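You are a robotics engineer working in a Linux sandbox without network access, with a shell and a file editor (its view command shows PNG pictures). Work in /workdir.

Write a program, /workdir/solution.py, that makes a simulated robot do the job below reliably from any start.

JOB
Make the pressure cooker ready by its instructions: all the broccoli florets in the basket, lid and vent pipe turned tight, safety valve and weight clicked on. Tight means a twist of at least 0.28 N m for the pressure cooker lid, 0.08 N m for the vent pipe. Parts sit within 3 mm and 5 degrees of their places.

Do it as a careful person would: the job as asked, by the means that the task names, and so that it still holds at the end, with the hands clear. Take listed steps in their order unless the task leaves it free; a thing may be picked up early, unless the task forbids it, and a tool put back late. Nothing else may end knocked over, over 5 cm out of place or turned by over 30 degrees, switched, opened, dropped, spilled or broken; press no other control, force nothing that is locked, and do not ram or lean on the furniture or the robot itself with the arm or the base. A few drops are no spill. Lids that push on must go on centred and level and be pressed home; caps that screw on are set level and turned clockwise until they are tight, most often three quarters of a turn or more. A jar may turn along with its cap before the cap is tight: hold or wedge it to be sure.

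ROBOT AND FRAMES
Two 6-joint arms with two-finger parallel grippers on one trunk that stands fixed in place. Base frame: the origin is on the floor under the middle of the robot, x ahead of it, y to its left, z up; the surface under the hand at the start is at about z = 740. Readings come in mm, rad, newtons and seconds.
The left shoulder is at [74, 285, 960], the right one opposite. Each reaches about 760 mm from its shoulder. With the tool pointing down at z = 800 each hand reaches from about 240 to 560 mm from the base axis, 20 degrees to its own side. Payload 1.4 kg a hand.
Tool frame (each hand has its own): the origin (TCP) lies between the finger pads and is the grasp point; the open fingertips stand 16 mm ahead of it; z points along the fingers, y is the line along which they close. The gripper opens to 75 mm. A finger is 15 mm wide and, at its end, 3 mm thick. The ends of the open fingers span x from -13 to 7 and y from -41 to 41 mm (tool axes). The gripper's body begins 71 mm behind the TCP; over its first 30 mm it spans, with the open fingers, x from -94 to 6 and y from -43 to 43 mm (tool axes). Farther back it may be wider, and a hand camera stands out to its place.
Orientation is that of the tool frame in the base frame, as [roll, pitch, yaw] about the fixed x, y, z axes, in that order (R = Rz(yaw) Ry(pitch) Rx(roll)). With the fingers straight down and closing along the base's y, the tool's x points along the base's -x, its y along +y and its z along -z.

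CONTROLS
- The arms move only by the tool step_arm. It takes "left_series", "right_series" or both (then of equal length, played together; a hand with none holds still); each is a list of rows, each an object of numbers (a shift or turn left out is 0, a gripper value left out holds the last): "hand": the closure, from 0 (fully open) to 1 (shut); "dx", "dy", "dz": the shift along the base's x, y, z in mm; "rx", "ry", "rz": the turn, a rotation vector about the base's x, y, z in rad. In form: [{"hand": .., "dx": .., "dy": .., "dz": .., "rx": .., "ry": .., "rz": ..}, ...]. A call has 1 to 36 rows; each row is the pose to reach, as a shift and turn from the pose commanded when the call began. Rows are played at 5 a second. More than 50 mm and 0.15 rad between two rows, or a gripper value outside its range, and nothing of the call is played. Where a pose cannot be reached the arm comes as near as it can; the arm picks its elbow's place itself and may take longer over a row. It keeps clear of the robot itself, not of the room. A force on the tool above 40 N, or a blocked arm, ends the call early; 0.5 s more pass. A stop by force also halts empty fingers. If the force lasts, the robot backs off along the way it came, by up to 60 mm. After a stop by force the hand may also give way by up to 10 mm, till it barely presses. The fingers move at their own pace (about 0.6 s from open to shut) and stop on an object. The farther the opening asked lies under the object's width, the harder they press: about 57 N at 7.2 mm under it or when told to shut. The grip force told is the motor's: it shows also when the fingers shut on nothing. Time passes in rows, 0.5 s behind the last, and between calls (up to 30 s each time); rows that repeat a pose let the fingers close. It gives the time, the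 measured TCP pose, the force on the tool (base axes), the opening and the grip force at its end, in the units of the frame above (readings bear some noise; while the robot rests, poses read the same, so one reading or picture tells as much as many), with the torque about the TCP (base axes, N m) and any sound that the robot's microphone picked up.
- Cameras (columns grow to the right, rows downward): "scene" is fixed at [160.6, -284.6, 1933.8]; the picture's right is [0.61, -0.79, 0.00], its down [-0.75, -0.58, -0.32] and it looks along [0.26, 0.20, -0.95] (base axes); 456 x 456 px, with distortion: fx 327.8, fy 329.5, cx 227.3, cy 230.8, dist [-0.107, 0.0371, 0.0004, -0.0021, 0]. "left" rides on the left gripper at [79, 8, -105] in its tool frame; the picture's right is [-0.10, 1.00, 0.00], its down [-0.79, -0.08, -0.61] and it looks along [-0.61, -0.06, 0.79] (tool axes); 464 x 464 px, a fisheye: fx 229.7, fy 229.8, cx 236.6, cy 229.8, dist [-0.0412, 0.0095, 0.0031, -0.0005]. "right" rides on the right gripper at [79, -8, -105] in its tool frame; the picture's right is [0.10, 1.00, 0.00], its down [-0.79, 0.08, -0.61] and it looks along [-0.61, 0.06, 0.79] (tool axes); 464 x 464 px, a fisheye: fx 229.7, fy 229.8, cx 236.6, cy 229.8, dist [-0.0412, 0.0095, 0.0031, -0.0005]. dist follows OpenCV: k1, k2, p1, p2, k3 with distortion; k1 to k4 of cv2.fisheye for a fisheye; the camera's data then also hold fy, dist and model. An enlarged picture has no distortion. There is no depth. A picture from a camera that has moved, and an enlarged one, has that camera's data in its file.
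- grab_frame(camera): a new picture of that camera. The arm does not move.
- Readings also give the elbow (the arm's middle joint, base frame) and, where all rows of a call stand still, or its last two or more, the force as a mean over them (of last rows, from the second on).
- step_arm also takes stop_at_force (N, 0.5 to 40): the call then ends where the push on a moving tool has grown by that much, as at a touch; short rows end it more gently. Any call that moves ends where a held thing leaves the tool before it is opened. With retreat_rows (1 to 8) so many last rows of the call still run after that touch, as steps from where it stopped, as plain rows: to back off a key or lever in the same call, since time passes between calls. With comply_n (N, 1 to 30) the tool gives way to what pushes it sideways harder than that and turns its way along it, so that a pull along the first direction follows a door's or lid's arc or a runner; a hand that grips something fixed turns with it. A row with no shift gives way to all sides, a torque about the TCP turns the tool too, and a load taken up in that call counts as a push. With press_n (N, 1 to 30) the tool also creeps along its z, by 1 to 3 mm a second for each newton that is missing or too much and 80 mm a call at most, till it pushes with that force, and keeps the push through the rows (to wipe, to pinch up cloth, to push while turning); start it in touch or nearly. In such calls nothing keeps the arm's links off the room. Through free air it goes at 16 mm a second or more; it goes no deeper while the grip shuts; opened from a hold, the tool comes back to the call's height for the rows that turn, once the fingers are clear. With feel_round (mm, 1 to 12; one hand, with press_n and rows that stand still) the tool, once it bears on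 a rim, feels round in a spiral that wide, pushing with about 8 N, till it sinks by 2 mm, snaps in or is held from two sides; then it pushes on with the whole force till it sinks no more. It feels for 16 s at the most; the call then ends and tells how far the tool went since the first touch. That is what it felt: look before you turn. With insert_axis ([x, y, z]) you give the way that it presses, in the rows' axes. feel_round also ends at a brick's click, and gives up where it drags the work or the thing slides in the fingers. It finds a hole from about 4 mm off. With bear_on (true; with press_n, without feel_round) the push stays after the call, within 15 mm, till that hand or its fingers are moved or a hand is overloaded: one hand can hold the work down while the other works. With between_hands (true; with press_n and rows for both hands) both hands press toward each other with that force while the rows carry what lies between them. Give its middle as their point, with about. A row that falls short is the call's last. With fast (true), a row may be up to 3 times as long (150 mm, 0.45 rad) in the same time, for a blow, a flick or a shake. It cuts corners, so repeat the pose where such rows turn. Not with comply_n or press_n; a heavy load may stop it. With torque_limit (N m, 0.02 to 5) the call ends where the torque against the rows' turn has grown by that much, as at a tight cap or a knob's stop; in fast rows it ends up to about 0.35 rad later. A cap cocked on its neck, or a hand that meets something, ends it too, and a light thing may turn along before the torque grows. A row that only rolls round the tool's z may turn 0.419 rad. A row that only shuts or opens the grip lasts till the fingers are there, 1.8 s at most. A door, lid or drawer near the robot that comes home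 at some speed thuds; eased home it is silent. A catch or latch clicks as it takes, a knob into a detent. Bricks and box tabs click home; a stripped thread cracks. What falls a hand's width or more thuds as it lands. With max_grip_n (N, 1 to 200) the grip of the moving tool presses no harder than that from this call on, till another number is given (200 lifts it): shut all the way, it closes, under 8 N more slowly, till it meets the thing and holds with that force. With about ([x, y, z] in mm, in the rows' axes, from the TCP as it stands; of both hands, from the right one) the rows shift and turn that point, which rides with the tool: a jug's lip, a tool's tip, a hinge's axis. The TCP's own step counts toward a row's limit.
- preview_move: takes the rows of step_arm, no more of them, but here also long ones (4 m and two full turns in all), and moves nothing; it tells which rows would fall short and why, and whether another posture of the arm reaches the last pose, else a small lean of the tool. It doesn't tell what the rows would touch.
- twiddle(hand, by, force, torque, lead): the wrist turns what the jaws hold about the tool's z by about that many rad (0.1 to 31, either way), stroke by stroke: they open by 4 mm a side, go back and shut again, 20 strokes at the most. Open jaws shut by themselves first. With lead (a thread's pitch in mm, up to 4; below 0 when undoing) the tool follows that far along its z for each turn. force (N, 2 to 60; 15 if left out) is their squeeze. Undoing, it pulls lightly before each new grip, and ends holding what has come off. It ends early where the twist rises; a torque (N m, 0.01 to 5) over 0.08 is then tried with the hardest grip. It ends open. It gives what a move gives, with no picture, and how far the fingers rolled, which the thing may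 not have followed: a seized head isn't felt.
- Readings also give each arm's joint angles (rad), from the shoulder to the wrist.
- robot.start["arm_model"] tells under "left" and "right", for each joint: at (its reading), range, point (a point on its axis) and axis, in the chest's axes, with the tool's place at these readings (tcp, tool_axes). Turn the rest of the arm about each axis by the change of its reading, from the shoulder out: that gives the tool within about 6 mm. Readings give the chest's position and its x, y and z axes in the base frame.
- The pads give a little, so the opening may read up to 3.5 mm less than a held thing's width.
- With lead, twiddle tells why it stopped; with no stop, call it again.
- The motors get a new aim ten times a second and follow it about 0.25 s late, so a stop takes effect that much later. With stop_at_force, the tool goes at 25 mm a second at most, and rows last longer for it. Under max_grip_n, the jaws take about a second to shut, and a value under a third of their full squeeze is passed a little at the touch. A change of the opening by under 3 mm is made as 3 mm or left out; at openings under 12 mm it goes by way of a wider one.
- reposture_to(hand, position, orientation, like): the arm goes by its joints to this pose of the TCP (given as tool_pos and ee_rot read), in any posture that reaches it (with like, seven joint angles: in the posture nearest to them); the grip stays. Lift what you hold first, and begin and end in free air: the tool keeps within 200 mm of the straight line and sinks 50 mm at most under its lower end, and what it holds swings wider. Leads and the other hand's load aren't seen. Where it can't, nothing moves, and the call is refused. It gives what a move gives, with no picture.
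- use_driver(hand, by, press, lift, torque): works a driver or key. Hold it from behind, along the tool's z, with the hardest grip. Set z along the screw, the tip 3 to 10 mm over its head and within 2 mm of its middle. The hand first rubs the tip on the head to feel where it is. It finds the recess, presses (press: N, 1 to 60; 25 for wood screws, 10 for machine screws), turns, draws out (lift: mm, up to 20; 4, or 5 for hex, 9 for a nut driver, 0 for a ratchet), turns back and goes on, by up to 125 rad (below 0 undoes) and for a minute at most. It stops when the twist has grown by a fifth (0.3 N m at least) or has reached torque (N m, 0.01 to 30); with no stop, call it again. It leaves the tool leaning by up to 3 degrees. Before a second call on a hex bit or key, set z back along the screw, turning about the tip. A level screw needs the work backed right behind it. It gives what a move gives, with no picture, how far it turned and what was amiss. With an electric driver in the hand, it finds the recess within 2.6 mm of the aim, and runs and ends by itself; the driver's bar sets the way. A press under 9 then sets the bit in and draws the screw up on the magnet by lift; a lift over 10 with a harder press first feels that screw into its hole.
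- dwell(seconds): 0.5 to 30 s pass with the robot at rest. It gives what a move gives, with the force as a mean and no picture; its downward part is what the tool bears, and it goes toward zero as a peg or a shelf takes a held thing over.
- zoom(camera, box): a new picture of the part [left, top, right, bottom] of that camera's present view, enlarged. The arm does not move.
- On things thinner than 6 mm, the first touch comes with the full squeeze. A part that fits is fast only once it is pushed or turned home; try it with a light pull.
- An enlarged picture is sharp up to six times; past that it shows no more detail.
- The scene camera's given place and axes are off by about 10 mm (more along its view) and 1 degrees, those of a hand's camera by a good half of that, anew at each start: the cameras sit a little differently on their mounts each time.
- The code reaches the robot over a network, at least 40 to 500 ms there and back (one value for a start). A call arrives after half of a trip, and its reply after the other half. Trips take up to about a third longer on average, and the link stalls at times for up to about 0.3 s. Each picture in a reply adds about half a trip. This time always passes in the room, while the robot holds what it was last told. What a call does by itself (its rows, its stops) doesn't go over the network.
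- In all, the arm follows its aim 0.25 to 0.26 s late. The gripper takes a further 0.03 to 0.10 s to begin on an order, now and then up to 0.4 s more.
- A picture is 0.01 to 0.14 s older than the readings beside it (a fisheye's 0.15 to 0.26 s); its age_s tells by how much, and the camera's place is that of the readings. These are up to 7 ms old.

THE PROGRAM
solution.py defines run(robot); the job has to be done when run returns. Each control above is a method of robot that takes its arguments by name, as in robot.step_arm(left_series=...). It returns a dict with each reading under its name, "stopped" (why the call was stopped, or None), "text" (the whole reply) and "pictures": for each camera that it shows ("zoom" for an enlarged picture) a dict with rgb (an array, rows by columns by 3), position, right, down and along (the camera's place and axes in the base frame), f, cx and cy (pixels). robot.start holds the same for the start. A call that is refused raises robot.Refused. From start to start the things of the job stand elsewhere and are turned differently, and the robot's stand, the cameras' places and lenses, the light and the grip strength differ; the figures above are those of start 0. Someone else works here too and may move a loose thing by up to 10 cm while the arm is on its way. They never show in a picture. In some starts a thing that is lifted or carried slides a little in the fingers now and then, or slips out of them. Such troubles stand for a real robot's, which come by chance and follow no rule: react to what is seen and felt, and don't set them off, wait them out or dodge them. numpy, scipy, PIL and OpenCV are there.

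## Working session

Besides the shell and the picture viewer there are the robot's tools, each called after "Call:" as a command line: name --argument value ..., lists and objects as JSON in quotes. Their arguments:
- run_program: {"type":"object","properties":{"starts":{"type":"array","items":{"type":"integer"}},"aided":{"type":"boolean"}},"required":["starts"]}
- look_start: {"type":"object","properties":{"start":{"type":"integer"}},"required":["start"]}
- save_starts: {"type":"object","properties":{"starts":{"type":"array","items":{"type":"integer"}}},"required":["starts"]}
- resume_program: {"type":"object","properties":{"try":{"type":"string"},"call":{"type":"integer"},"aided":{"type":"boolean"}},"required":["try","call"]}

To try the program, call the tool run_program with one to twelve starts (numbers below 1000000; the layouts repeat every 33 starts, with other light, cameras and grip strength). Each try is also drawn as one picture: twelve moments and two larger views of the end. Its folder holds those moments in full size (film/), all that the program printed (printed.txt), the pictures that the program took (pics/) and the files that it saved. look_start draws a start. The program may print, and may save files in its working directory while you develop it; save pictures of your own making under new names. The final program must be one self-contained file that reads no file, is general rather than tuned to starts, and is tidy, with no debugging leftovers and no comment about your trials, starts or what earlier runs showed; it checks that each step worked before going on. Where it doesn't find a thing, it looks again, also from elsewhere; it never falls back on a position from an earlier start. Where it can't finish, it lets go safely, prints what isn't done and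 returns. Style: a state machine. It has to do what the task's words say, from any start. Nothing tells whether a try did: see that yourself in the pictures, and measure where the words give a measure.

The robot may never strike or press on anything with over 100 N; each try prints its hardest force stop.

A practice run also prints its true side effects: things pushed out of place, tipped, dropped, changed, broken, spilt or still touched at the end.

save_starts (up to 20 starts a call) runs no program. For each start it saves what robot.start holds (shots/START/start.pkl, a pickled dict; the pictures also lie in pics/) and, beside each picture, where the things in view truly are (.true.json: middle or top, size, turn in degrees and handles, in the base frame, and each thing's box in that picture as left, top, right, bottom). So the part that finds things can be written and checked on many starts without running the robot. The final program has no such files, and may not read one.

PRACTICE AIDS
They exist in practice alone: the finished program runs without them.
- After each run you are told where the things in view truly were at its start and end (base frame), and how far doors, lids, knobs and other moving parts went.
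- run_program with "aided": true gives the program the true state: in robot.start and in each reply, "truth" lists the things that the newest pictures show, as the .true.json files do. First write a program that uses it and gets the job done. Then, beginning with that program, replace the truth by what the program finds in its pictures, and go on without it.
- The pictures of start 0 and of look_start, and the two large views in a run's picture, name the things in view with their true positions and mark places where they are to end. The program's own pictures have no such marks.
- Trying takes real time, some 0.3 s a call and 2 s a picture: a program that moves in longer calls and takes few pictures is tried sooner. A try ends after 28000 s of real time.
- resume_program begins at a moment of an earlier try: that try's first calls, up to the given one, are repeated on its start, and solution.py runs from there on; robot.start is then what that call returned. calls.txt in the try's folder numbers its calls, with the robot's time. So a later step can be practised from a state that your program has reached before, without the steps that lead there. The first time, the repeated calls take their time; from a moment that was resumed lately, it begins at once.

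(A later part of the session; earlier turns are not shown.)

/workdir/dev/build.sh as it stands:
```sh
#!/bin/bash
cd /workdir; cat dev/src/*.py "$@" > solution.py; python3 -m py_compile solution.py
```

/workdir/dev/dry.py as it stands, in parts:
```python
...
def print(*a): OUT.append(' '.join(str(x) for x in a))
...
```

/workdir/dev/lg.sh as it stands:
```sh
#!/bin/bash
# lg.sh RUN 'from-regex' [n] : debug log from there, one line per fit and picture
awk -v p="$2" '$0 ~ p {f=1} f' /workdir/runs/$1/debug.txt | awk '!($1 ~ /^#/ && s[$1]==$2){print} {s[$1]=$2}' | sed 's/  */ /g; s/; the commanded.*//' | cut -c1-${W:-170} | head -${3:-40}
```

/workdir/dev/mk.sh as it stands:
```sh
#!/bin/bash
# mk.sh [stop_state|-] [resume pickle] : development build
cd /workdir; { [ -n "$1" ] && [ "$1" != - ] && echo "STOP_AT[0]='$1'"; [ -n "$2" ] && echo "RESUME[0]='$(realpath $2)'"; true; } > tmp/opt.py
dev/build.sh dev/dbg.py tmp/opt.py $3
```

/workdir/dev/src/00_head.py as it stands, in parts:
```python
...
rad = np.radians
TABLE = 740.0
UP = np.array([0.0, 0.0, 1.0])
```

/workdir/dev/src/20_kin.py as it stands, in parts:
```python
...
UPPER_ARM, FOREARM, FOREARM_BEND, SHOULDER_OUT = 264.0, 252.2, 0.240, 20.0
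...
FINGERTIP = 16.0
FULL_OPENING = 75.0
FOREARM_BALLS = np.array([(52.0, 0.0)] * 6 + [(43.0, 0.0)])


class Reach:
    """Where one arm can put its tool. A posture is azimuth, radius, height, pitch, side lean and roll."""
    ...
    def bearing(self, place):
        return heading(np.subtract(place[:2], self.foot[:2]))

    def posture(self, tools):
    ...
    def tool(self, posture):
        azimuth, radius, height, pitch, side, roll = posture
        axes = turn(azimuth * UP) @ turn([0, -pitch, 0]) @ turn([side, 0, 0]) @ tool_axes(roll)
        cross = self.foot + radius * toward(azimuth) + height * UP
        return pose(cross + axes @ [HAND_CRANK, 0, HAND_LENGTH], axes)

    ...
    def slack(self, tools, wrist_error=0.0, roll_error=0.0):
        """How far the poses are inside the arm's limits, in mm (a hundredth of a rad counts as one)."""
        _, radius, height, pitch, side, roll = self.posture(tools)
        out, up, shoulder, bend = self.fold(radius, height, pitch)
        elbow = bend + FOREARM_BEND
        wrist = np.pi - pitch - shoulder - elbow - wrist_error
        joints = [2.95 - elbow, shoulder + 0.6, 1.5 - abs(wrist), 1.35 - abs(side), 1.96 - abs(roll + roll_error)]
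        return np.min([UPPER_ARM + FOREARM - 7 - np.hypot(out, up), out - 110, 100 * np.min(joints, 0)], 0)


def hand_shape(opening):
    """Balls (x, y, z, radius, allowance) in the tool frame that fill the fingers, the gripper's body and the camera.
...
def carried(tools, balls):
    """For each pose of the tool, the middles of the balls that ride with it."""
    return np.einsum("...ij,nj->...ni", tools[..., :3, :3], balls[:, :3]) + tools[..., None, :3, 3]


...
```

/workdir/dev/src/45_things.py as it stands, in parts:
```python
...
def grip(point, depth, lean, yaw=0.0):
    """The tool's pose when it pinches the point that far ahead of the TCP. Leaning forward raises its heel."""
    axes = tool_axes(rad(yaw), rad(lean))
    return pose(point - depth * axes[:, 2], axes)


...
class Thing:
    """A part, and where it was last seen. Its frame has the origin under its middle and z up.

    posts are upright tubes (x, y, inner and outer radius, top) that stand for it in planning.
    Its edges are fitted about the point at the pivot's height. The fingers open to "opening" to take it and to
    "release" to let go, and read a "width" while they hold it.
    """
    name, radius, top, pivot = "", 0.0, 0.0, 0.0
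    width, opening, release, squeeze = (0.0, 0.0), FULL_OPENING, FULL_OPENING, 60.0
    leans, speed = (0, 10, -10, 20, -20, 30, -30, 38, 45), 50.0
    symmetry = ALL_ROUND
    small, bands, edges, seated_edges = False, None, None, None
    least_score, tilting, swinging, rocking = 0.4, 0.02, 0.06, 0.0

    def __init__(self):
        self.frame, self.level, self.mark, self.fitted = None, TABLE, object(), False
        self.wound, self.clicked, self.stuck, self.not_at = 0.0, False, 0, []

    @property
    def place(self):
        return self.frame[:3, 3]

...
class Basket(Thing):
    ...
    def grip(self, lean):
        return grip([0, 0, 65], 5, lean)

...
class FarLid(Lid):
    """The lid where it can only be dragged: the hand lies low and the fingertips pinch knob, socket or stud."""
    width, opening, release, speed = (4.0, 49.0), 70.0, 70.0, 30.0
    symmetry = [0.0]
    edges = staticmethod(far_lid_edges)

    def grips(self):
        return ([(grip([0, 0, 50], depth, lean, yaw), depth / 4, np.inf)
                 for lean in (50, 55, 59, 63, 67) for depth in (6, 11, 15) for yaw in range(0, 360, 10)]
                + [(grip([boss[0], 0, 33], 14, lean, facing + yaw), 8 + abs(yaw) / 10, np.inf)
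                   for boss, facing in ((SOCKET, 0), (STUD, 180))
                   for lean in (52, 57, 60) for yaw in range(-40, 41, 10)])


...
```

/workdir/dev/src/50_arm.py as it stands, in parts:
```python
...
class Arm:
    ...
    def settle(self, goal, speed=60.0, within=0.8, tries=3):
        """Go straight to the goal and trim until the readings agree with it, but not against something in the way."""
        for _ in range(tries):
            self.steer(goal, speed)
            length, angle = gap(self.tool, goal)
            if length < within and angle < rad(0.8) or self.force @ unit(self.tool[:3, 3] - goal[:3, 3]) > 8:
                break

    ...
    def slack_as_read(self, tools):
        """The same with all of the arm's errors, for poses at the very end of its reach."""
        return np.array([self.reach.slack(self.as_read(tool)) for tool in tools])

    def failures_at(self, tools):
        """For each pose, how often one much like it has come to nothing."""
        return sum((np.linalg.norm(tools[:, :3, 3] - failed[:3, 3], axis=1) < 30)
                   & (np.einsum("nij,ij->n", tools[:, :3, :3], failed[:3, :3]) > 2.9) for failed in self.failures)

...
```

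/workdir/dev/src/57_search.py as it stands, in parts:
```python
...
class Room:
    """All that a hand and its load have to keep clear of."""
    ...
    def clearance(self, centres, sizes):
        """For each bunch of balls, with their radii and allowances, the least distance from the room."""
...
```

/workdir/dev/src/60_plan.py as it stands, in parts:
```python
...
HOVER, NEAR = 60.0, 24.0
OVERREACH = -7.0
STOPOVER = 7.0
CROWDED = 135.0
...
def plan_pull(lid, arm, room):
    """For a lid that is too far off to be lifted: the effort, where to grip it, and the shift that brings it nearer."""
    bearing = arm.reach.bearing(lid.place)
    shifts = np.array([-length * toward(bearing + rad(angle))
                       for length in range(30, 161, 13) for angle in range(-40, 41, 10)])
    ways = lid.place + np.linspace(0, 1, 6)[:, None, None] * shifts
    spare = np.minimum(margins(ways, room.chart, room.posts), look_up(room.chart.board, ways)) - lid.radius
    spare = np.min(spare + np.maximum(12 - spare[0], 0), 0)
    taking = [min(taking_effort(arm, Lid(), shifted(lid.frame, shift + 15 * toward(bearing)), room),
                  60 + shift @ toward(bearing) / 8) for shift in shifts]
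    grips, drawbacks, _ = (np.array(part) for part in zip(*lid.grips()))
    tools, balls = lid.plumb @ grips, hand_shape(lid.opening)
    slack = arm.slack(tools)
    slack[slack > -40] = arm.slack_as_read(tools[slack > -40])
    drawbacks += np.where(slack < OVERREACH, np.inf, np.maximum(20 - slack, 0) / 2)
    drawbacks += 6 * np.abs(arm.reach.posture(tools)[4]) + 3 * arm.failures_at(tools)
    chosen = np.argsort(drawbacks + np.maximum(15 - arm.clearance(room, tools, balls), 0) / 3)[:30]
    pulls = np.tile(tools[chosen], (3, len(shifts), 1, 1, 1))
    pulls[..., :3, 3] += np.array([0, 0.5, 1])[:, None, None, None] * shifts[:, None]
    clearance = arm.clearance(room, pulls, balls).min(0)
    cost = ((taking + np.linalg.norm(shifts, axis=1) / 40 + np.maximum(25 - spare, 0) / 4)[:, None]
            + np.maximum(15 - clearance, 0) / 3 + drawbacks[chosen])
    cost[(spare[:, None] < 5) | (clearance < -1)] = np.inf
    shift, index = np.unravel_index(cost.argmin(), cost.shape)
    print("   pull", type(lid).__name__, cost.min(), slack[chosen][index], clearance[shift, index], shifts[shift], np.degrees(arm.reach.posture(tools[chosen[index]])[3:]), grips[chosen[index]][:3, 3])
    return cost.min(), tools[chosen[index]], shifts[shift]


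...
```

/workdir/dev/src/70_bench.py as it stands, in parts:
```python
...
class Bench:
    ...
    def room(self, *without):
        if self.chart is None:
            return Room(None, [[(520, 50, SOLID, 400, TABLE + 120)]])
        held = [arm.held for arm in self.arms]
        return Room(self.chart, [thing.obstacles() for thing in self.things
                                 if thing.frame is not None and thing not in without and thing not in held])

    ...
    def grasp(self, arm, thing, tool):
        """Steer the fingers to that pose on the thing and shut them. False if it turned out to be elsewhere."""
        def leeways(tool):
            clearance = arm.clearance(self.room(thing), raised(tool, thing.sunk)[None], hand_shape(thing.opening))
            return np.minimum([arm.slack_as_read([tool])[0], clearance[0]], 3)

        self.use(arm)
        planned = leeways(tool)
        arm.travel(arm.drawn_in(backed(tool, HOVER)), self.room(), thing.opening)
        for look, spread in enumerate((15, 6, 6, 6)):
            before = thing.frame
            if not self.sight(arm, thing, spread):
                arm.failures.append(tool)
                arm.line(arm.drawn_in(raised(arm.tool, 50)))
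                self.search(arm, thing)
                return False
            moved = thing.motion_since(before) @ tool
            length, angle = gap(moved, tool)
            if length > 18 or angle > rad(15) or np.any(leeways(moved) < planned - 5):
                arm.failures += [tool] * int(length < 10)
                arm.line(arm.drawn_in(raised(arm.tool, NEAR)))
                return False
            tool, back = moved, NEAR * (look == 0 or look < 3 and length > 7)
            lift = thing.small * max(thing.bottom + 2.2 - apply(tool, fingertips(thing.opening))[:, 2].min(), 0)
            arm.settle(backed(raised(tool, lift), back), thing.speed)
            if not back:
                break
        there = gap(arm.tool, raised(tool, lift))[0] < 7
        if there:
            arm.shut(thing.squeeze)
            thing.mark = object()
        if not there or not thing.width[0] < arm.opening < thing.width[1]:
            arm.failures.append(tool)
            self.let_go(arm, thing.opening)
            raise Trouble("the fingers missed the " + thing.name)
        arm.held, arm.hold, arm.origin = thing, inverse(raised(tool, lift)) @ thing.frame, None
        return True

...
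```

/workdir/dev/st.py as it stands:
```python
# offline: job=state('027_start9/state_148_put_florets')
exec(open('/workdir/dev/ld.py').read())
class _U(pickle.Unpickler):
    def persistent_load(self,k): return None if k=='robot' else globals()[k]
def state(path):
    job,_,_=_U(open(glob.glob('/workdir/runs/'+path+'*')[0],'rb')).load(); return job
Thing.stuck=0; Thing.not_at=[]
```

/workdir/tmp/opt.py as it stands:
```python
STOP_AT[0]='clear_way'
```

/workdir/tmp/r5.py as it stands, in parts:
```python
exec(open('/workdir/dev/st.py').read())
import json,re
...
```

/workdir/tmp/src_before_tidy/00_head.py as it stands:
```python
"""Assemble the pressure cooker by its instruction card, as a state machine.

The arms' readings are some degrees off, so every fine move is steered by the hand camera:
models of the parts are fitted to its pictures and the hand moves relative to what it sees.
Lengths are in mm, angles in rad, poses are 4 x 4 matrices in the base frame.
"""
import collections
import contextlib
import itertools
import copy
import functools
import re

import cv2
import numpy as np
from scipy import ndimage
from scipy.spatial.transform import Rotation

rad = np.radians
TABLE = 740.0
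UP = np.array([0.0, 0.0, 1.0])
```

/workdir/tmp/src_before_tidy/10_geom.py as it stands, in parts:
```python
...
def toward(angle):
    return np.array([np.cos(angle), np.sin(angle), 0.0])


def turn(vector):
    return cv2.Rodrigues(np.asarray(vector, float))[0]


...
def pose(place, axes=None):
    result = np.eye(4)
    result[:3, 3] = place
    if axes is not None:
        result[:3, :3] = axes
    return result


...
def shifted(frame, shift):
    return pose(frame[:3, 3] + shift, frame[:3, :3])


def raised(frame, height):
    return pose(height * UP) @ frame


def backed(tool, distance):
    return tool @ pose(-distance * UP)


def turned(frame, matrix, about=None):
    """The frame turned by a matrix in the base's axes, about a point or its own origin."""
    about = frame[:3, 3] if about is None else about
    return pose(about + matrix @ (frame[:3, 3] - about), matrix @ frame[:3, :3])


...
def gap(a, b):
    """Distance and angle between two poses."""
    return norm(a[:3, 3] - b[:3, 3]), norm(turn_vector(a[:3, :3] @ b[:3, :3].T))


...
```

```bash
cd /workdir; cat > tmp/ed.py <<'E'
import sys; sys.path.insert(0,'/workdir/dev'); from sub import *
sub('45_things',"    least_score, tilting, swinging, rocking = 0.4, 0.02, 0.06, 0.0\n","    least_score, tilting, swinging, rocking, overreach = 0.4, 0.02, 0.06, 0.0, 0.0\n")
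sub('45_things','''    "release" to let go, and read a "width" while they hold it.
''','''    "release" to let go, and read a "width" while they hold it. A grip is still tried if it seems to be
    "overreach" farther off than planned.
''')
sub('45_things',"""    symmetry = [0.0]
    edges = staticmethod(far_lid_edges)""","""    symmetry, overreach = [0.0], 14.0
    edges = staticmethod(far_lid_edges)""")
sub('60_plan',"OVERREACH = -7.0\n","")
sub('60_plan',"slack < OVERREACH","slack < FULL_STRETCH")
sub('20_kin',"FULL_OPENING = 75.0\n","FULL_OPENING = 75.0\nFULL_STRETCH = -7.0\n")
sub('20_kin',"UPPER_ARM + FOREARM - 7 - np.hypot(out, up), out - 110, 100 * np.min(joints, 0)], 0)","UPPER_ARM + FOREARM + FULL_STRETCH - np.hypot(out, up), out - 110,\n                       100 * np.min(joints, 0)], 0)")
sub('50_arm',"    def failures_at(self, tools):",'''    def stretched_to(self, tool):
        """The pose, or as near to it as the arm gets."""
        lack = max(FULL_STRETCH + 2 - self.slack_as_read([tool])[0], 0)
        return shifted(tool, -lack * toward(self.reach.bearing(tool[:3, 3])))

    def failures_at(self, tools):''')
sub('70_bench',"        planned = leeways(tool)\n","        planned = leeways(tool) - [thing.overreach, 0]\n")
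sub('70_bench',"arm.settle(backed(raised(tool, lift), back), thing.speed)","arm.settle(arm.stretched_to(backed(raised(tool, lift), back)), thing.speed)")
sub('70_bench',"        there = gap(arm.tool, raised(tool, lift))[0] < 7\n","        there = gap(arm.tool, raised(tool, lift))[0] < 7\n        print(\"   at grip\", (raised(tool, lift) - arm.tool)[:3, 3], arm.slack_as_read([tool, arm.tool]))\n")
E
python3 tmp/ed.py; grep -n OVERREACH dev/src/*; dev/mk.sh clear_way
```

```text
(no output)
```

Call:
run_program --starts '[110,143,176,209,242,275]' --aided true

```text
start 110: the program ran to its end; ended at 104 s after 51 calls; force stops 0; side effects: none; picture: runs/050_start110/film.png
truly, at the start (base frame, mm): pressure cooker pot middle [620.0, 60.0, 797.0], turned -90.0 degrees; steamer trivet middle [554.0, 275.0, 752.0], turned -93.0 degrees; steamer basket middle [474.0, -146.0, 777.0], turned -90.0 degrees; broccoli floret middle [430.0, 135.0, 768.0], turned -90.0 degrees; broccoli floret middle [430.0, 60.0, 769.0], turned -90.0 degrees; broccoli floret middle [430.0, -15.0, 768.0], turned -90.0 degrees; sealing ring middle [653.0, -333.0, 759.0], turned -84.0 degrees; pressure cooker lid middle [790.0, 476.0, 769.0], turned 52.0 degrees; safety valve middle [513.0, 461.0, 750.0], turned 28.0 degrees; vent pipe middle [445.0, -260.0, 748.0], turned 116.0 degrees; pressure weight middle [456.0, -341.0, 756.0], turned -167.0 degrees; valve holder middle [460.0, 410.0, 744.0], turned -90.0 degrees
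truly, at the end (base frame, mm): pressure cooker pot middle [620.0, 60.0, 797.0], turned -90.0 degrees; steamer trivet middle [554.0, 275.0, 752.0], turned -93.0 degrees; steamer basket middle [474.0, -146.0, 777.0], turned -90.0 degrees; broccoli floret middle [430.0, 135.0, 768.0], turned -90.0 degrees; broccoli floret middle [430.0, 60.0, 769.0], turned -90.0 degrees; broccoli floret middle [430.0, -15.0, 768.0], turned -90.0 degrees; sealing ring middle [653.0, -333.0, 759.0], turned -84.0 degrees; pressure cooker lid middle [669.0, 426.0, 769.0], turned 47.0 degrees; safety valve middle [513.0, 461.0, 750.0], turned 28.0 degrees; vent pipe middle [445.0, -260.0, 748.0], turned 116.0 degrees; pressure weight middle [456.0, -341.0, 756.0], turned -167.0 degrees; valve holder middle [460.0, 410.0, 744.0], turned -90.0 degrees; cream prep board middle [435.0, 60.0, 744.0], turned -90.0 degrees

start 143: the program ran to its end; ended at 127 s after 59 calls; force stops 0; side effects: none; picture: runs/050_start143/film.png
truly, at the start (base frame, mm): pressure cooker pot middle [620.0, 60.0, 797.0], turned -90.0 degrees; steamer trivet middle [554.0, 275.0, 752.0], turned -93.0 degrees; steamer basket middle [474.0, -146.0, 777.0], turned -90.0 degrees; broccoli floret middle [430.0, 135.0, 768.0], turned -90.0 degrees; broccoli floret middle [430.0, 60.0, 769.0], turned -90.0 degrees; broccoli floret middle [430.0, -15.0, 768.0], turned -90.0 degrees; sealing ring middle [653.0, -333.0, 759.0], turned -84.0 degrees; pressure cooker lid middle [790.0, 476.0, 769.0], turned 52.0 degrees; safety valve middle [513.0, 461.0, 750.0], turned 28.0 degrees; vent pipe middle [445.0, -260.0, 748.0], turned 116.0 degrees; pressure weight middle [456.0, -341.0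, 756.0], turned -167.0 degrees; valve holder middle [460.0, 410.0, 744.0], turned -90.0 degrees
truly, at the end (base frame, mm): pressure cooker pot middle [620.0, 60.0, 797.0], turned -90.0 degrees; steamer trivet middle [554.0, 275.0, 752.0], turned -93.0 degrees; steamer basket middle [474.0, -146.0, 777.0], turned -90.0 degrees; broccoli floret middle [430.0, 135.0, 768.0], turned -90.0 degrees; broccoli floret middle [430.0, 60.0, 769.0], turned -90.0 degrees; broccoli floret middle [430.0, -15.0, 768.0], turned -90.0 degrees; sealing ring middle [653.0, -333.0, 759.0], turned -84.0 degrees; pressure cooker lid middle [673.0, 446.0, 769.0], turned 52.0 degrees; vent pipe middle [445.0, -260.0, 748.0], turned 116.0 degrees; pressure weight middle [456.0, -341.0, 756.0], turned -167.0 degrees; valve holder middle [460.0, 410.0, 744.0], turned -90.0 degrees

start 176: the program ran to its end; ended at 93 s after 50 calls; force stops 0; side effects: none; picture: runs/050_start176/film.png
truly, at the start (base frame, mm): pressure cooker pot middle [620.0, 60.0, 797.0], turned -90.0 degrees; steamer trivet middle [554.0, 275.0, 752.0], turned -93.0 degrees; steamer basket middle [474.0, -146.0, 777.0], turned -90.0 degrees; broccoli floret middle [430.0, 135.0, 768.0], turned -90.0 degrees; broccoli floret middle [430.0, 60.0, 769.0], turned -90.0 degrees; broccoli floret middle [430.0, -15.0, 768.0], turned -90.0 degrees; sealing ring middle [653.0, -333.0, 759.0], turned -84.0 degrees; pressure cooker lid middle [790.0, 476.0, 769.0], turned 52.0 degrees; safety valve middle [513.0, 461.0, 750.0], turned 28.0 degrees; vent pipe middle [445.0, -260.0, 748.0], turned 116.0 degrees; pressure weight middle [456.0, -341.0, 756.0], turned -167.0 degrees; valve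 holder middle [460.0, 410.0, 744.0], turned -90.0 degrees
truly, at the end (base frame, mm): pressure cooker pot middle [620.0, 60.0, 797.0], turned -90.0 degrees; steamer trivet middle [554.0, 275.0, 752.0], turned -93.0 degrees; steamer basket middle [474.0, -146.0, 777.0], turned -90.0 degrees; broccoli floret middle [430.0, 135.0, 768.0], turned -90.0 degrees; broccoli floret middle [430.0, 60.0, 769.0], turned -90.0 degrees; broccoli floret middle [430.0, -15.0, 768.0], turned -90.0 degrees; sealing ring middle [653.0, -333.0, 759.0], turned -84.0 degrees; pressure cooker lid middle [804.0, 564.0, 769.0], turned 52.0 degrees; safety valve middle [513.0, 461.0, 750.0], turned 28.0 degrees; vent pipe middle [445.0, -260.0, 748.0], turned 116.0 degrees; pressure weight middle [456.0, -341.0, 756.0], turned -167.0 degrees; valve holder middle [460.0, 410.0, 744.0], turned -90.0 degrees
Trouble: the lid is out of reach.
Trouble: the lid is out of reach.
Trouble: the lid is out of reach.
Trouble: the lid is out of reach.
Not done: trivet in the pot, basket on the trivet, florets in the basket, sealing ring on the pot, lid on the pot, lid turned tight, vent pipe turned tight, safety valve clicked on, weight clicked on

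start 209: the program ran to its end; ended at 167 s after 86 calls; force stops 0; side effects: none; picture: runs/050_start209/film.png
truly, at the start (base frame, mm): pressure cooker pot middle [620.0, 60.0, 797.0], turned -90.0 degrees; steamer trivet middle [554.0, 275.0, 752.0], turned -93.0 degrees; steamer basket middle [474.0, -146.0, 777.0], turned -90.0 degrees; broccoli floret middle [430.0, 135.0, 768.0], turned -90.0 degrees; broccoli floret middle [430.0, 60.0, 769.0], turned -90.0 degrees; broccoli floret middle [430.0, -15.0, 768.0], turned -90.0 degrees; sealing ring middle [653.0, -333.0, 759.0], turned -84.0 degrees; pressure cooker lid middle [790.0, 476.0, 769.0], turned 52.0 degrees; safety valve middle [513.0, 461.0, 750.0], turned 28.0 degrees; vent pipe middle [445.0, -260.0, 748.0], turned 116.0 degrees; pressure weight middle [456.0, -341.0, 756.0], turned -167.0 degrees; valve holder middle [460.0, 410.0, 744.0], turned -90.0 degrees
truly, at the end (base frame, mm): pressure cooker pot middle [620.0, 60.0, 797.0], turned -90.0 degrees; steamer trivet middle [554.0, 275.0, 752.0], turned -93.0 degrees; steamer basket middle [474.0, -146.0, 777.0], turned -90.0 degrees; broccoli floret middle [430.0, 135.0, 768.0], turned -90.0 degrees; broccoli floret middle [430.0, 60.0, 769.0], turned -90.0 degrees; broccoli floret middle [430.0, -15.0, 768.0], turned -90.0 degrees; sealing ring middle [653.0, -333.0, 759.0], turned -84.0 degrees; pressure cooker lid middle [820.0, 484.0, 769.0], turned 53.0 degrees; safety valve middle [513.0, 461.0, 750.0], turned 28.0 degrees; vent pipe middle [445.0, -260.0, 748.0], turned 116.0 degrees; pressure weight middle [456.0, -341.0, 756.0], turned -167.0 degrees; valve holder middle [460.0, 410.0, 744.0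], turned -90.0 degrees
Trouble: the fingers missed the lid.
Trouble: the lid is out of reach.
Trouble: the lid is out of reach.
Trouble: the lid is out of reach.
Not done: trivet in the pot, basket on the trivet, florets in the basket, sealing ring on the pot, lid on the pot, lid turned tight, vent pipe turned tight, safety valve clicked on, weight clicked on

start 242: the program ran to its end; ended at 219 s after 99 calls; force stops 0; side effects: none; picture: runs/050_start242/film.png
truly, at the start (base frame, mm): pressure cooker pot middle [620.0, 60.0, 797.0], turned -90.0 degrees; steamer trivet middle [554.0, 275.0, 752.0], turned -93.0 degrees; steamer basket middle [474.0, -146.0, 777.0], turned -90.0 degrees; broccoli floret middle [430.0, 135.0, 768.0], turned -90.0 degrees; broccoli floret middle [430.0, 60.0, 769.0], turned -90.0 degrees; broccoli floret middle [430.0, -15.0, 768.0], turned -90.0 degrees; sealing ring middle [653.0, -333.0, 759.0], turned -84.0 degrees; pressure cooker lid middle [790.0, 476.0, 769.0], turned 52.0 degrees; safety valve middle [513.0, 461.0, 750.0], turned 28.0 degrees; vent pipe middle [445.0, -260.0, 748.0], turned 116.0 degrees; pressure weight middle [456.0, -341.0, 756.0], turned -167.0 degrees; valve holder middle [460.0, 410.0, 744.0], turned -90.0 degrees
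truly, at the end (base frame, mm): pressure cooker pot middle [620.0, 60.0, 797.0], turned -90.0 degrees; steamer trivet middle [554.0, 275.0, 752.0], turned -93.0 degrees; steamer basket middle [474.0, -146.0, 777.0], turned -90.0 degrees; broccoli floret middle [430.0, 135.0, 768.0], turned -90.0 degrees; broccoli floret middle [430.0, 60.0, 769.0], turned -90.0 degrees; broccoli floret middle [430.0, -15.0, 768.0], turned -90.0 degrees; sealing ring middle [653.0, -333.0, 759.0], turned -84.0 degrees; pressure cooker lid middle [822.0, 484.0, 769.0], turned 52.0 degrees; safety valve middle [513.0, 461.0, 750.0], turned 28.0 degrees; vent pipe middle [445.0, -260.0, 748.0], turned 116.0 degrees; pressure weight middle [456.0, -341.0, 756.0], turned -167.0 degrees; valve holder middle [460.0, 410.0, 744.0], turned -90.0 degrees
Trouble: the fingers missed the lid.
Trouble: the lid is out of reach.
Trouble: the lid is out of reach.
Trouble: the lid is out of reach.
Not done: trivet in the pot, basket on the trivet, florets in the basket, sealing ring on the pot, lid on the pot, lid turned tight, vent pipe turned tight, safety valve clicked on, weight clicked on

start 275: the program ran to its end; ended at 108 s after 51 calls; force stops 0; side effects: none; picture: runs/050_start275/film.png
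truly, at the start (base frame, mm): pressure cooker pot middle [620.0, 60.0, 797.0], turned -90.0 degrees; steamer trivet middle [554.0, 275.0, 752.0], turned -93.0 degrees; steamer basket middle [474.0, -146.0, 777.0], turned -90.0 degrees; broccoli floret middle [430.0, 135.0, 768.0], turned -90.0 degrees; broccoli floret middle [430.0, 60.0, 769.0], turned -90.0 degrees; broccoli floret middle [430.0, -15.0, 768.0], turned -90.0 degrees; sealing ring middle [653.0, -333.0, 759.0], turned -84.0 degrees; pressure cooker lid middle [790.0, 476.0, 769.0], turned 52.0 degrees; safety valve middle [513.0, 461.0, 750.0], turned 28.0 degrees; vent pipe middle [445.0, -260.0, 748.0], turned 116.0 degrees; pressure weight middle [456.0, -341.0, 756.0], turned -167.0 degrees; valve holder middle [460.0, 410.0, 744.0], turned -90.0 degrees; cream prep board middle [435.0, 60.0, 744.0], turned -90.0 degrees
truly, at the end (base frame, mm): pressure cooker pot middle [620.0, 60.0, 797.0], turned -90.0 degrees; steamer trivet middle [554.0, 275.0, 752.0], turned -93.0 degrees; steamer basket middle [474.0, -146.0, 777.0], turned -90.0 degrees; broccoli floret middle [430.0, 135.0, 768.0], turned -90.0 degrees; broccoli floret middle [430.0, 60.0, 769.0], turned -90.0 degrees; broccoli floret middle [430.0, -15.0, 768.0], turned -90.0 degrees; sealing ring middle [653.0, -333.0, 759.0], turned -84.0 degrees; pressure cooker lid middle [668.0, 430.0, 769.0], turned 47.0 degrees; safety valve middle [513.0, 461.0, 750.0], turned 28.0 degrees; vent pipe middle [445.0, -260.0, 748.0], turned 116.0 degrees; pressure weight middle [456.0, -341.0, 756.0], turned -167.0 degrees; valve holder middle [460.0, 410.0, 744.0], turned -90.0 degrees; cream prep board middle [435.0, 60.0, 744.0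], turned -90.0 degrees
```

```bash
cd /workdir; for s in 209 242 143; do echo; W=150 dev/lg.sh 050_start$s '== draw_lid' 42 | grep -v "far lid\|pull Farthest" | head -24; done; grep -h "at grip\|shut" runs/050_start{110,275}/debug.txt
```

```text
== draw_lid call 33 cpu 21
 #20 lid s0.54 v1.00 at [804.6 468.3 734.9] tilt [0.4 0.7] d [13.1 6.5 -5.1] true [790.0, 476.0, 769.0] y52 t0 err [14.8 -7.4 -5.2]
 pull FarLid 32.43688766586365 2.815536939493768 -0.21130309779059075 [-111.6 -46.8 -0. ] [60. -1.4 -0.8] [-61.7 7.8 40. ]
 #21 far_lid s0.40 v0.97 at [806.6 477.1 738.2] tilt [ 0.4 -0.4] d [ 2. 8.7 -1.8] true [790.0, 476.0, 769.0] y52 t0 err [16.8 0.9 -1.8]
 #22 far_lid s0.63 v1.00 at [809.9 477. 739. ] tilt [ 0.1 -0.7] d [34.9 9. -1. ] true [790.0, 476.0, 769.0] y52 t0 err [20. 0.6 -1. ]
 #23 lid s0.54 v1.00 at [805.6 469.4 736.8] tilt [0.2 0.6] d [-4.7 -7.5 -2.2] true [790.0, 476.0, 769.0] y52 t0 err [15.7 -6.3 -3.2]
 pull FarLid 35.96242930752388 1.6573782550780152 0.016578394353473414 [-111.5 -46.9 -0. ] [60. -1.5 -0.8] [-61.7 7.8 40. ]
 #24 far_lid s0.39 v1.00 at [806.3 475.8 738.6] tilt [ 0.4 -0.5] d [ 0.7 6.3 -1.4] true [790.0, 476.0, 769.0] y52 t0 err [16.5 -0.5 -1.4]
 #25 far_lid s0.63 v1.00 at [809.9 477.6 739. ] tilt [ 0.1 -0.8] d [34.9 6.6 -1. ] true [790.0, 476.0, 769.0] y52 t0 err [19.9 1.2 -1. ]
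 #26 lid s0.55 v1.00 at [804.5 469.2 735.9] tilt [0.4 0.6] d [-5.4 -8.2 -3. ] true [790.0, 476.0, 769.0] y52 t0 err [14.7 -6.5 -4.1]
 pull FarLid 38.25420395407438 2.736204722584091 0.49369954648385317 [-111.5 -46.9 -0. ] [60. -1.5 -0.8] [-61.7 7.8 40. ]
 #27 far_lid s0.62 v0.89 at [810.6 482.3 735.8] tilt [ 0.3 -0.8] d [ 6. 12.9 -4.2] true [790.0, 476.0, 769.0] y52 t0 err [20.7 5.9 -4.2]
 #28 far_lid s0.50 v0.87 at [809.9 481.4 741.6] tilt [-0. -1.] d [-0.7 -0.1 2.5] true [790.0, 476.0, 769.0] y52 t0 err [19.9 4.9 1.6]
 at grip [-2.1 -0.2 -4.6] [7.4 6.5]
 shut 23.6 force 55.1 moved [-0.6 0.1 -2.1] F [3.9 0.8 0.7]
 !! stopped left stopped in row 7 (left hand): the held thing left the tool
 #29 far_lid s0.61 v1.00 at [821.2 480.3 739.8] tilt [ 0.4 -1. ] d [21.8 6.7 7.7] true [803.0, 479.0, 769.0] y52 t0 err [18.4 0.8 -0.2]
 #30 lid s0.53 v1.00 at [818.4 469.8 735. ] tilt [0.3 0.6] d [-2.9 -9.4 -4.8] true [803.0, 479.0, 769.0] y52 t0 err [15.6 -9. -5. ]
 pull FarLid inf -119.30070259668412 40.00732462198437 [-26.6 13.8 -0. ] [41.8 30.4 29.5] [-4.6 -0. 53.9]
 #31 far_lid s0.62 v0.90 at [823.3 482.7 738.4] tilt [-0.1 -0.4] d [ 4.8 12.8 -1.6] true [803.0, 479.0, 769.0] y52 t0 err [20.2 3.5 -1.6]
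 #32 far_lid s0.47 v0.87 at [821.4 484. 740.5] tilt [-1.2 0.7] d [-1.7 1.6 1.7] true [803.0, 479.0, 769.0] y52 t0 err [17.8 5.4 0.5]
 at grip [-3. -2. -9.7] [-4.7 -6.1]
Trouble: the fingers missed the lid.
== recover call 77 cpu 30

== draw_lid call 32 cpu 22
 #20 lid s0.58 v1.00 at [805. 469.2 736. ] tilt [0.3 0.6] d [13.3 7.7 -4. ] true [790.0, 476.0, 769.0] y52 t0 err [15.2 -6.5 -4. ]
 pull FarLid 32.955979347673896 1.619487232426252 0.08077882592885999 [-111.6 -46.9 -0. ] [60. -1.4 -0.8] [-61.7 7.8 40. ]
 #21 far_lid s0.42 v0.95 at [806.8 476. 740.3] tilt [ 0.3 -0.3] d [1.7 6.7 0.3] true [790.0, 476.0, 769.0] y52 t0 err [16.9 -0.1 0.3]
 #22 far_lid s0.40 v0.88 at [807.6 479.7 740.7] tilt [ 0.9 -0.1] d [0.8 4.1 0.6] true [790.0, 476.0, 769.0] y52 t0 err [18.1 3.7 0.7]
 #23 far_lid s0.60 v1.00 at [806.7 479.1 743.2] tilt [ 0. -0.4] d [1.7 2.1 3.2] true [790.0, 476.0, 769.0] y52 t0 err [16.7 2.9 3.2]
 #24 lid s0.58 v1.00 at [805. 470.8 736.6] tilt [0.1 0.6] d [-1.8 -8.2 -6.6] true [790.0, 476.0, 769.0] y52 t0 err [15. -4.9 -3.4]
 pull FarLid 35.87626686862498 1.3559030736186628 0.7890640604391592 [-111.5 -47.1 -0. ] [60. -1.6 -0.9] [-61.7 7.8 40. ]
 #25 far_lid s0.42 v0.96 at [806.2 475.5 739.8] tilt [ 0.5 -0.2] d [ 1.3 4.6 -0.2] true [790.0, 476.0, 769.0] y52 t0 err [16.5 -0.6 -0.2]
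 #26 far_lid s0.42 v0.90 at [805.9 480.3 739.7] tilt [ 1.4 -0.1] d [-0.5 5. -0.2] true [790.0, 476.0, 769.0] y52 t0 err [16.6 4.3 -0.3]
 at grip [-5.1 -1.5 -6.2] [-5.5 -5.6]
Trouble: the fingers missed the lid.
== recover call 56 cpu 27
== draw_lid call 56 cpu 27
 #27 lid s0.58 v1.00 at [807.9 471.5 736.7] tilt [0.1 0.5] d [ 1.8 -7.8 -3.1] true [793.0, 477.0, 769.0] y52 t0 err [15. -5.3 -3.3]
 pull FarLid 40.97096815344521 -2.170688524772345 -0.23742631007645798 [-111.5 -47.1 -0. ] [60. -1.4 -0.8] [-61.7 7.8 40. ]
 #28 far_lid s0.60 v0.89 at [814. 481.4 738.8] tilt [-0.2 -0.6] d [ 6. 9.8 -1.2] true [793.0, 477.0, 769.0] y52 t0 err [20.9 4.1 -1.2]
 #29 far_lid s0.54 v0.86 at [811.6 480.7 741.2] tilt [ 0.1 -0.7] d [-2. 0.2 2. ] true [793.0, 477.0, 769.0] y52 t0 err [18.7 3.3 1.2]
 at grip [-1.2 -0.3 -4.5] [5. 4.9]
 shut 23.6 force 54.8 moved [-0.2 0.2 -2. ] F [-1.2 -0.9 2.6]
 !! stopped left stopped in row 7 (left hand): the held thing left the tool
 #30 far_lid s0.61 v1.00 at [822.5 483.2 740.1] tilt [ 0.2 -0.8] d [22.9 8.3 10.5] true [805.0, 480.0, 769.0] y52 t0 err [17.6 2.8 0.1]
 #31 lid s0.57 v1.00 at [820. 472. 736.5] tilt [0.1 0.4] d [ -2.6 -10.5 -3.6] true [805.0, 480.0, 769.0] y52 t0 err [15. -7.8 -3.5]
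 pull FarLid inf -121.45019851277675 40.00783757914644 [-26.7 13.7 -0. ] [41.7 30.5 29.7] [-4.6 -0. 53.9]

== draw_lid call 32 cpu 22
 #20 lid s0.59 v1.00 at [803.4 466.6 737.2] tilt [0.4 0.7] d [11.7 4.7 -2.8] true [790.0, 476.0, 769.0] y52 t0 err [13.6 -9.1 -2.8]
 pull FarLid 32.31094458963841 3.8632699775852757 -0.9547435009914622 [-105.4 -23.6 -0. ] [60. -1.3 -0.7] [-61.7 7.8 40. ]
 #21 far_lid s0.13 v0.99 at [799.9 472.4 741.3] tilt [0.1 0.3] d [-3.5 5.6 1.3] true [710.0, 473.0, 769.0] y52 t0 err [90. -0.5 1.3]
 #23 far_lid s0.56 v0.63 at [733.9 480.4 735.2] tilt [-0.6 -1.4] d [ 6.9 -8.6 -4.8] true [710.0, 473.0, 769.0] y52 t0 err [23.6 6.7 -4.8]
 #24 lid s0.59 v1.00 at [722.3 464.7 738.6] tilt [0.7 0.5] d [-11.5 -15.3 3.4] true [710.0, 473.0, 769.0] y52 t0 err [12.6 -8. -1.4]
 pull FarLid 6.708597352646011 19.966930889304194 18.804644748178767 [-30.9 -29.9 -0. ] [54.9 4.9 3.5] [-4.3 2.5 53.4]
 #25 far_lid s0.58 v1.00 at [727.2 474. 740.8] tilt [ 0.6 -0.5] d [4.7 9.1 0.8] true [710.0, 473.0, 769.0] y52 t0 err [17.5 0.7 0.8]
 #26 far_lid s0.47 v1.00 at [726.3 476.1 741.1] tilt [ 0.6 -0.5] d [-1.1 2.9 1. ] true [710.0, 473.0, 769.0] y52 t0 err [16.6 2.9 1.1]
 at grip [ 0.1 -0.2 0.2] [14.5 13.9]
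 shut 42.9 force 54.9 moved [-1.7 0. -1.8] F [ 1.1 0.4 -0.3]
 #27 far_lid s0.55 v0.79 at [689.5 446.6 740.3] tilt [ 0.4 -0.3] d [-2. 0.5 5.2] true [673.0, 446.0, 769.0] y52 t0 err [16.6 0.5 0.3]
== clear_way call 59 cpu 27
   at grip [-3.1  0.  -4.5] [-2.5 -2.1]
   shut 22.0 force 55.1 moved [-0.4 -0.2  0.2] F [-5.  -1.2  5.3]
   at grip [-2.6 -0.9 -4.7] [-1.8 -1.8]
   shut 21.9 force 55.2 moved [0.3 0.1 0.9] F [-4.7 -1.5  4. ]
```

```bash
cd /workdir; cat dev/src/40_parts.py | sed -n 1,112p | grep -v '^$' | cut -c1-170 | sed -n 1,75p; cat > tmp/l1.py <<'E'
exec(open('/workdir/dev/st.py').read())
R=Reach([74,285,960]); room=Room(None,[])
for skew in (0,10,20):
  for lean in (0,15,30,38,46,52):
    row=[]
    for tilt in (0,6,12):
        best=(0,)
        for yaw in (0,180):
            p=np.array([0,83.5,4.5]); g=turned(grip(p,13.5+lean/15,lean,yaw),turn([rad(-skew),0,0]),p)
            for a in range(0,360,5):
                Ds=np.arange(600,860,2.)
                ok=np.ones(len(Ds),bool)
                for z in (40,68):
                    far=[np.array([74+d+28,285,TABLE+z]) for d in Ds]
                    fr=np.array([turned(pose(f-[80,0,0],turn(rad(a)*UP)),turn([0,-rad(tilt),0]),f) for f in far])
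                    T=fr@g; b=hand_shape(8)
                    ok&=(R.slack(T)>0)&(room.clearance(carried(T,b),b[:,3:])>2)
                if ok.any() and Ds[ok].max()>best[0]: best=(Ds[ok].max(),yaw,a,np.degrees(R.posture(T[ok][-1])[3:]).round())
        row.append(best)
    print(skew,lean,row)
E
python3 tmp/l1.py | sed 's/np.float64//g; s/array//g'
```

```text
# ---------------------------------------------------------------- the parts' shapes (origin under the middle, z up)
def finger_edges(opening):
    corners = np.array([(6.6, 0.0, 16.9), (8.1, 1.7, 14.0), (8.7, 6.4, -13.4), (9.5, 21.8, -51.7),
                        (-4.6, 0.0, 16.7), (-19.2, 0.0, 0.0), (-34.0, 0.1, -17.6)])
    rows = []
    for side in (-1, 1):
        points = (corners + [0, opening / 2, 0]) * [1, side, 1]
        for a, b, count, weight, outward in ((0, 1, 4, 3, UP), (1, 2, 14, 1, (0, side, 0)), (2, 3, 24, 1, (0, side, 0)),
                                             (0, 4, 4, 1, (0, -side, 0)), (4, 5, 8, 1, (0, -side, 0)),
                                             (5, 6, 10, 1, (0, -side, 0))):
            share = (np.arange(count)[:, None] + 0.5) / count
            rows.append(edges(points[a] + share * (points[b] - points[a]), unit(points[b] - points[a]), outward,
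                              (0.8, 0.2, -0.3), weight))
    return np.vstack(rows)
def rounded(radius, low, high, edge):
    """The profile of a cylinder whose upper edge is rounded."""
    return [(radius, low), (radius, high - edge), (radius - 0.29 * edge, high - 0.29 * edge), (radius - edge, high)]
VALVE_CAP = turned_body([(7.5, 6.7), (8.5, 7.2)] + rounded(9, 8.2, 20, 1.9))
VALVE_STEM = turned_body([(4.2, 0), (5.1, 1), (5.1, 7)], count=24)
PIPE_NUT = turned_body([(9.81, 0), (9.81, 12)], count=6)
PIPE_TUBE = turned_body([(4.45, 12), (4.45, 32)], count=32)
WEIGHT_CAP = turned_body([(15, 18), (15, 20)])
WEIGHT_KNOB = turned_body(rounded(9, 25, 33, 2))
WEIGHT_BODY = turned_body([(14.5, 0), (15, 0.5), (15, 18)])
STUD, SOCKET = np.array([52.4, 0.0, 35.3]), np.array([-52.4, 0.0, 34.5])
STUD_BODY = turned_body([(4, -9.5), (4, -1), (3, 0)])
SOCKET_BODY = turned_body([(11.5, -9.5), (11.5, -0.5), (11, 0)])
LID_DOME = turned_body([(97.2, 14), (72, 25)], count=90)
LID_KNOB = turned_body([(22, 37.5), (22, 56), (20.5, 57.5)])
BASKET_KNOB = turned_body([(9, 56), (9, 73)], count=24)
def valve_edges(eye):
    return np.vstack([not_behind(outline(VALVE_CAP, eye, RED), VALVE_STEM, eye, 0),
                      not_behind(outline(VALVE_STEM, eye, RED, 28), VALVE_CAP, eye, 2)])
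def seated_valve_edges(eye):
    return outline(VALVE_CAP, eye, RED)
def pipe_edges(eye):
    nut = np.vstack([outline(PIPE_NUT, eye, BRASS, weight=0.5), creases(PIPE_NUT, eye)])
    rows = [not_behind(nut, PIPE_TUBE, eye), not_behind(outline(PIPE_TUBE, eye, BRASS, 40, 0.5), PIPE_NUT, eye)]
    if unit(eye - 32 * UP)[2] > 0.25:
        rows += [rim(4.45, 32, ANY, 24), rim(1.45, 32, DARK, 12, 2.0)]
    return np.vstack(rows)
def weight_edges(eye):
    return np.vstack([not_behind(outline(WEIGHT_CAP, eye, ANY), WEIGHT_KNOB, eye),
                      not_behind(outline(WEIGHT_KNOB, eye, ANY, 40), WEIGHT_CAP, eye, 0),
                      not_behind(outline(WEIGHT_BODY, eye, ANY, weight=0.5), WEIGHT_CAP, eye),
                      outline(WEIGHT_KNOB, eye, ANY, 32, 0.5)])
def lid_edges(eye):
    return np.vstack([not_behind(rim(97.2, 14, GREY, 90), LID_KNOB, eye), rim(21, 55, ANY, 30)])
def far_lid_edges(eye):
    return np.vstack([not_behind(outline(LID_DOME, eye, GREY, 90), LID_KNOB, eye), outline(LID_KNOB, eye, DARK)])
def stud_edges(eye):
    return np.vstack([outline(STUD_BODY, eye, ANY, 40), rim(3, 0, ANY, 24)])
def socket_edges(eye):
    return np.vstack([outline(SOCKET_BODY, eye, ANY), rim(7, 0, ANY, 30), rim(5.4, -1.7, (0.3, 0.3, 0.3), 30)])
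def pot_edges(eye):
    return np.vstack([rim(92, 113.5, GREY), rim(77, 110, ANY)])
def handle_edges(eye):
    rows = [edges([(122 * end, y, 87) for y in range(-18, 19, 4)], (0, 1, 0), (end, 0, 0), DARK) for end in (-1, 1)]
    rows += [edges([(x * end, 26 * side, 87) for x in range(103, 117, 3)], (1, 0, 0), (0, side, 0), DARK)
             for end in (-1, 1) for side in (-1, 1)]
    return np.vstack(rows)
def trivet_edges(eye):
    return np.vstack([hoop(70.5, 23, 4, eye, ANY), rim(11, 25, ANY, 16)])
def seated_trivet_edges(eye):
    return np.vstack([hoop(70, 23, 4, eye, LIGHT), rim(10, 25, ANY, 16)])
def basket_edges(eye):
    return np.vstack([rim(73, 40, GREY), rim(70, 40, ANY)])
def seated_basket_edges(eye):
    return np.vstack([rim(72.4, 40, LIGHT), outline(BASKET_KNOB, eye, DARK, 16)])
def ring_edges(eye):
    rows = hoop(83.6, 4.5, 5, eye, BLUE)
    outward = unit(rows[:, :3] * [1, 1, 0])
    flank = np.sign(np.sum(rows[:, 6:9] * outward, 1, keepdims=True))
    rows[:, :3] += 1.5 * flank * outward + 2 * np.sign(rows[:, 8:9]) * UP
    return rows
0 0 [((662.0), 0, 110, ([  0.,   0., 108.])), ((692.0), 0, 110, ([  6.,  -0., 109.])), ((720.0), 0, 110, ([ 12.,  -0., 109.]))]
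0 15 [((654.0), 0, 65, ([ 7., 13., 61.])), ((686.0), 0, 75, ([10., 14., 72.])), ((714.0), 0, 75, ([16., 14., 73.]))]
0 30 [((694.0), 0, 40, ([25., 17., 33.])), ((724.0), 0, 40, ([31., 17., 33.])), ((750.0), 0, 45, ([35., 19., 39.]))]
0 38 [((724.0), 0, 35, ([33., 19., 27.])), ((752.0), 0, 35, ([39., 19., 27.])), ((774.0), 0, 35, ([45., 19., 27.]))]
0 46 [((754.0), 0, 30, ([42., 20., 20.])), ((778.0), 0, 30, ([48., 19., 20.])), ((766.0), 0, 0, ([58., -7., -4.]))]
0 52 [((776.0), 0, 30, ([48., 22., 19.])), ((798.0), 0, 30, ([54., 22., 19.])), ((686.0), 0, 320, ([ 50., -41., -37.]))]
10 0 [((706.0), 0, 110, ([  9.,   3., 109.])), ((734.0), 0, 105, ([ 16.,   2., 103.])), ((762.0), 0, 110, ([ 21.,   3., 109.]))]
10 15 [((700.0), 0, 80, ([13., 13., 78.])), ((730.0), 0, 75, ([20., 11., 72.])), ((758.0), 0, 80, ([25., 12., 78.]))]
10 30 [((728.0), 0, 55, ([26., 18., 51.])), ((756.0), 0, 55, ([32., 18., 51.])), ((780.0), 0, 50, ([40., 14., 46.]))]
10 38 [((750.0), 0, 45, ([35., 18., 40.])), ((776.0), 0, 45, ([41., 18., 40.])), ((800.0), 0, 50, ([45., 22., 46.]))]
10 46 [((774.0), 0, 35, ([45., 16., 29.])), ((798.0), 0, 40, ([49., 20., 34.])), ((788.0), 0, 70, ([36., 43., 70.]))]
10 52 [((792.0), 0, 35, ([50., 20., 28.])), ((814.0), 0, 35, ([56., 20., 29.])), ((656.0), 0, 320, ([ 44., -48., -35.]))]
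20 0 [((748.0), 0, 100, ([20.,  3., 98.])), ((776.0), 0, 100, ([26.,  3., 98.])), ((800.0), 0, 100, ([32.,  2., 98.]))]
20 15 [((744.0), 0, 80, ([23., 11., 78.])), ((774.0), 0, 80, ([29., 10., 78.])), ((798.0), 0, 80, ([35., 10., 79.]))]
20 30 [((764.0), 0, 60, ([33., 15., 58.])), ((792.0), 0, 60, ([39., 15., 58.])), ((814.0), 0, 60, ([44., 15., 59.]))]
20 38 [((782.0), 0, 55, ([38., 19., 53.])), ((806.0), 0, 50, ([46., 15., 48.])), ((826.0), 0, 55, ([50., 19., 54.]))]
20 46 [((800.0), 0, 45, ([47., 18., 43.])), ((822.0), 0, 45, ([53., 18., 43.])), ((798.0), 0, 80, ([35., 46., 86.]))]
20 52 [((814.0), 0, 45, ([51., 23., 42.])), ((832.0), 0, 40, ([58., 18., 38.])), ((626.0), 0, 320, ([ 36., -55., -34.]))]
```

```bash
cd /workdir; cp -r keep/src_v2/. dev/src/; grep -n "def leeway_in_hand" -A12 dev/src/35_fit.py; grep -n "def past" -B1 -A8 dev/src/30_view.py; cat dev/src/00_head.py; grep -n "^def " dev/src/10_geom.py; grep -n "itertools" dev/src/*.py; grep -h -B3 -A3 "plan ring: left" runs/047_start28/debug.txt | cut -c1-160; grep -h -A12 "plan ring: left" runs/047_start28/debug.txt | grep shut
```

```text
133:def leeway_in_hand(tool, slide, swing):
134-    """The same for a thing between the fingers, which can slide along them and swing about their closing line."""
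135-    axes = np.kron(np.eye(2), tool[:3, :3])
136-    return axes @ np.diag(np.array([slide, 1.2, slide, min(swing, 0.03), swing, 0.03], float) ** -2) @ axes.T
137-
138-
139-def fit(view, model, guess, information, search=0.0, height=0.0):
140-    """Fit model(eye) from a guess that has some leeway.
141-
142-    search is the width in mm over which other starting points are tried; height is that of the pivot.
143-    """
144-
145-    def probe(frame, reach):
70-
71:    def past(self, *things):
72-        """The same picture without the parts that those things hide."""
73-        view = copy.copy(self)
74-        view.clear = self.clear * ~self.covered([body for thing in things for body in thing.solids()])
75-        return view
76-
77-    @functools.cached_property
78-    def clear(self):
79-        """1 where the picture shows the room, 0 on the hand itself and outside the lens's circle."""
"""Make the pressure cooker ready by its instruction card.

A state machine (class Job, at the end) surveys the table, slides the pot to where the left arm works best and puts
in trivet, basket and florets, then sealing ring, lid, vent pipe, safety valve and weight. Each state checks its
result; a Trouble leads to the state "recover", and too many of them to "finish", which lets go and reports.

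The arms' readings are some degrees off, so every fine move is steered by the hand camera: models of the parts are
fitted to its pictures and the hand moves relative to what it sees.
Lengths are in mm, angles in rad, poses are 4 x 4 matrices in the base frame.
"""
import collections
import contextlib
import copy
import functools
import itertools
import re

import cv2
import numpy as np
from scipy import ndimage
from scipy.spatial.transform import Rotation

rad = np.radians
TABLE = 740.0
UP = np.array([0.0, 0.0, 1.0])
9:def norm(v):
13:def unit(v):
18:def wrap(angle):
22:def heading(v):
26:def toward(angle):
30:def turn(vector):
34:def turn_vector(matrix):
38:def turn_onto(a, b):
44:def pose(place, axes=None):
52:def inverse(frame):
56:def spun(frame, angles):
61:def apply(frame, points):
65:def shifted(frame, shift):
69:def raised(frame, height):
73:def backed(tool, distance):
77:def turned(frame, matrix, about=None):
83:def blend(a, b, share):
88:def gap(a, b):
93:def levelled(frame, axis=UP):
98:def tilt_of(frame):
102:def flat_distance(a, b):
106:def tool_axes(yaw, lean=0.0, lean_to=None):
112:def circle(radius, height=0.0, count=24, centre=(0.0, 0.0)):
dev/src/00_head.py:15:import itertools
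dev/src/45_things.py:279:        for lean, side, yaw, half in itertools.product((70, 75), (-1, 1), range(30, 126, 5), (0, 180)):
   #75 ring s0.79 v0.73 at [446.9 -57.  772.9] tilt [-0.2 -0.1] d [0.8 0.4 0.2] true [457.0, -58.0, 776.0] y-15 t1 err [-10.1   1.    1.4]
   #75 ring s0.79 v0.73 at [446.8 -56.9 772.8] tilt [-0.4 -0.2] d [-1.9 -0.4 -1.1] true [457.0, -58.0, 776.0] y-15 t1 err [-10.2   1.1   1.3]
   #75 ring s0.79 v0.73 at [446.9 -57.  773. ] tilt [-0.1 -0.1] d [2.  0.8 0.5] true [457.0, -58.0, 776.0] y-15 t1 err [-10.1   1.    1.5]
   plan ring: left cost 4.0 lean 0 roll -37 spot None
   #76 ring s0.75 v0.93 at [443.4 -59.4 742.8] tilt [ 1.1 -2.5] d [-1.6 -2.4 -5.2] true [456.0, -59.0, 749.0] y-15 t3 err [-12.6  -0.6  -1.7]
   #77 ring s0.74 v0.88 at [442.6 -58.8 743.9] tilt [ 1.2 -2.8] d [-0.7  0.8  0.8] true [456.0, -59.0, 749.0] y-15 t3 err [-13.3  -0.1  -0.6]
   shut 7.6 force 38.7 moved [-0.2  0.7 -0.8] F [ 1.4 -2.7  1. ]
   shut 7.6 force 38.7 moved [-0.2  0.7 -0.8] F [ 1.4 -2.7  1. ]
```

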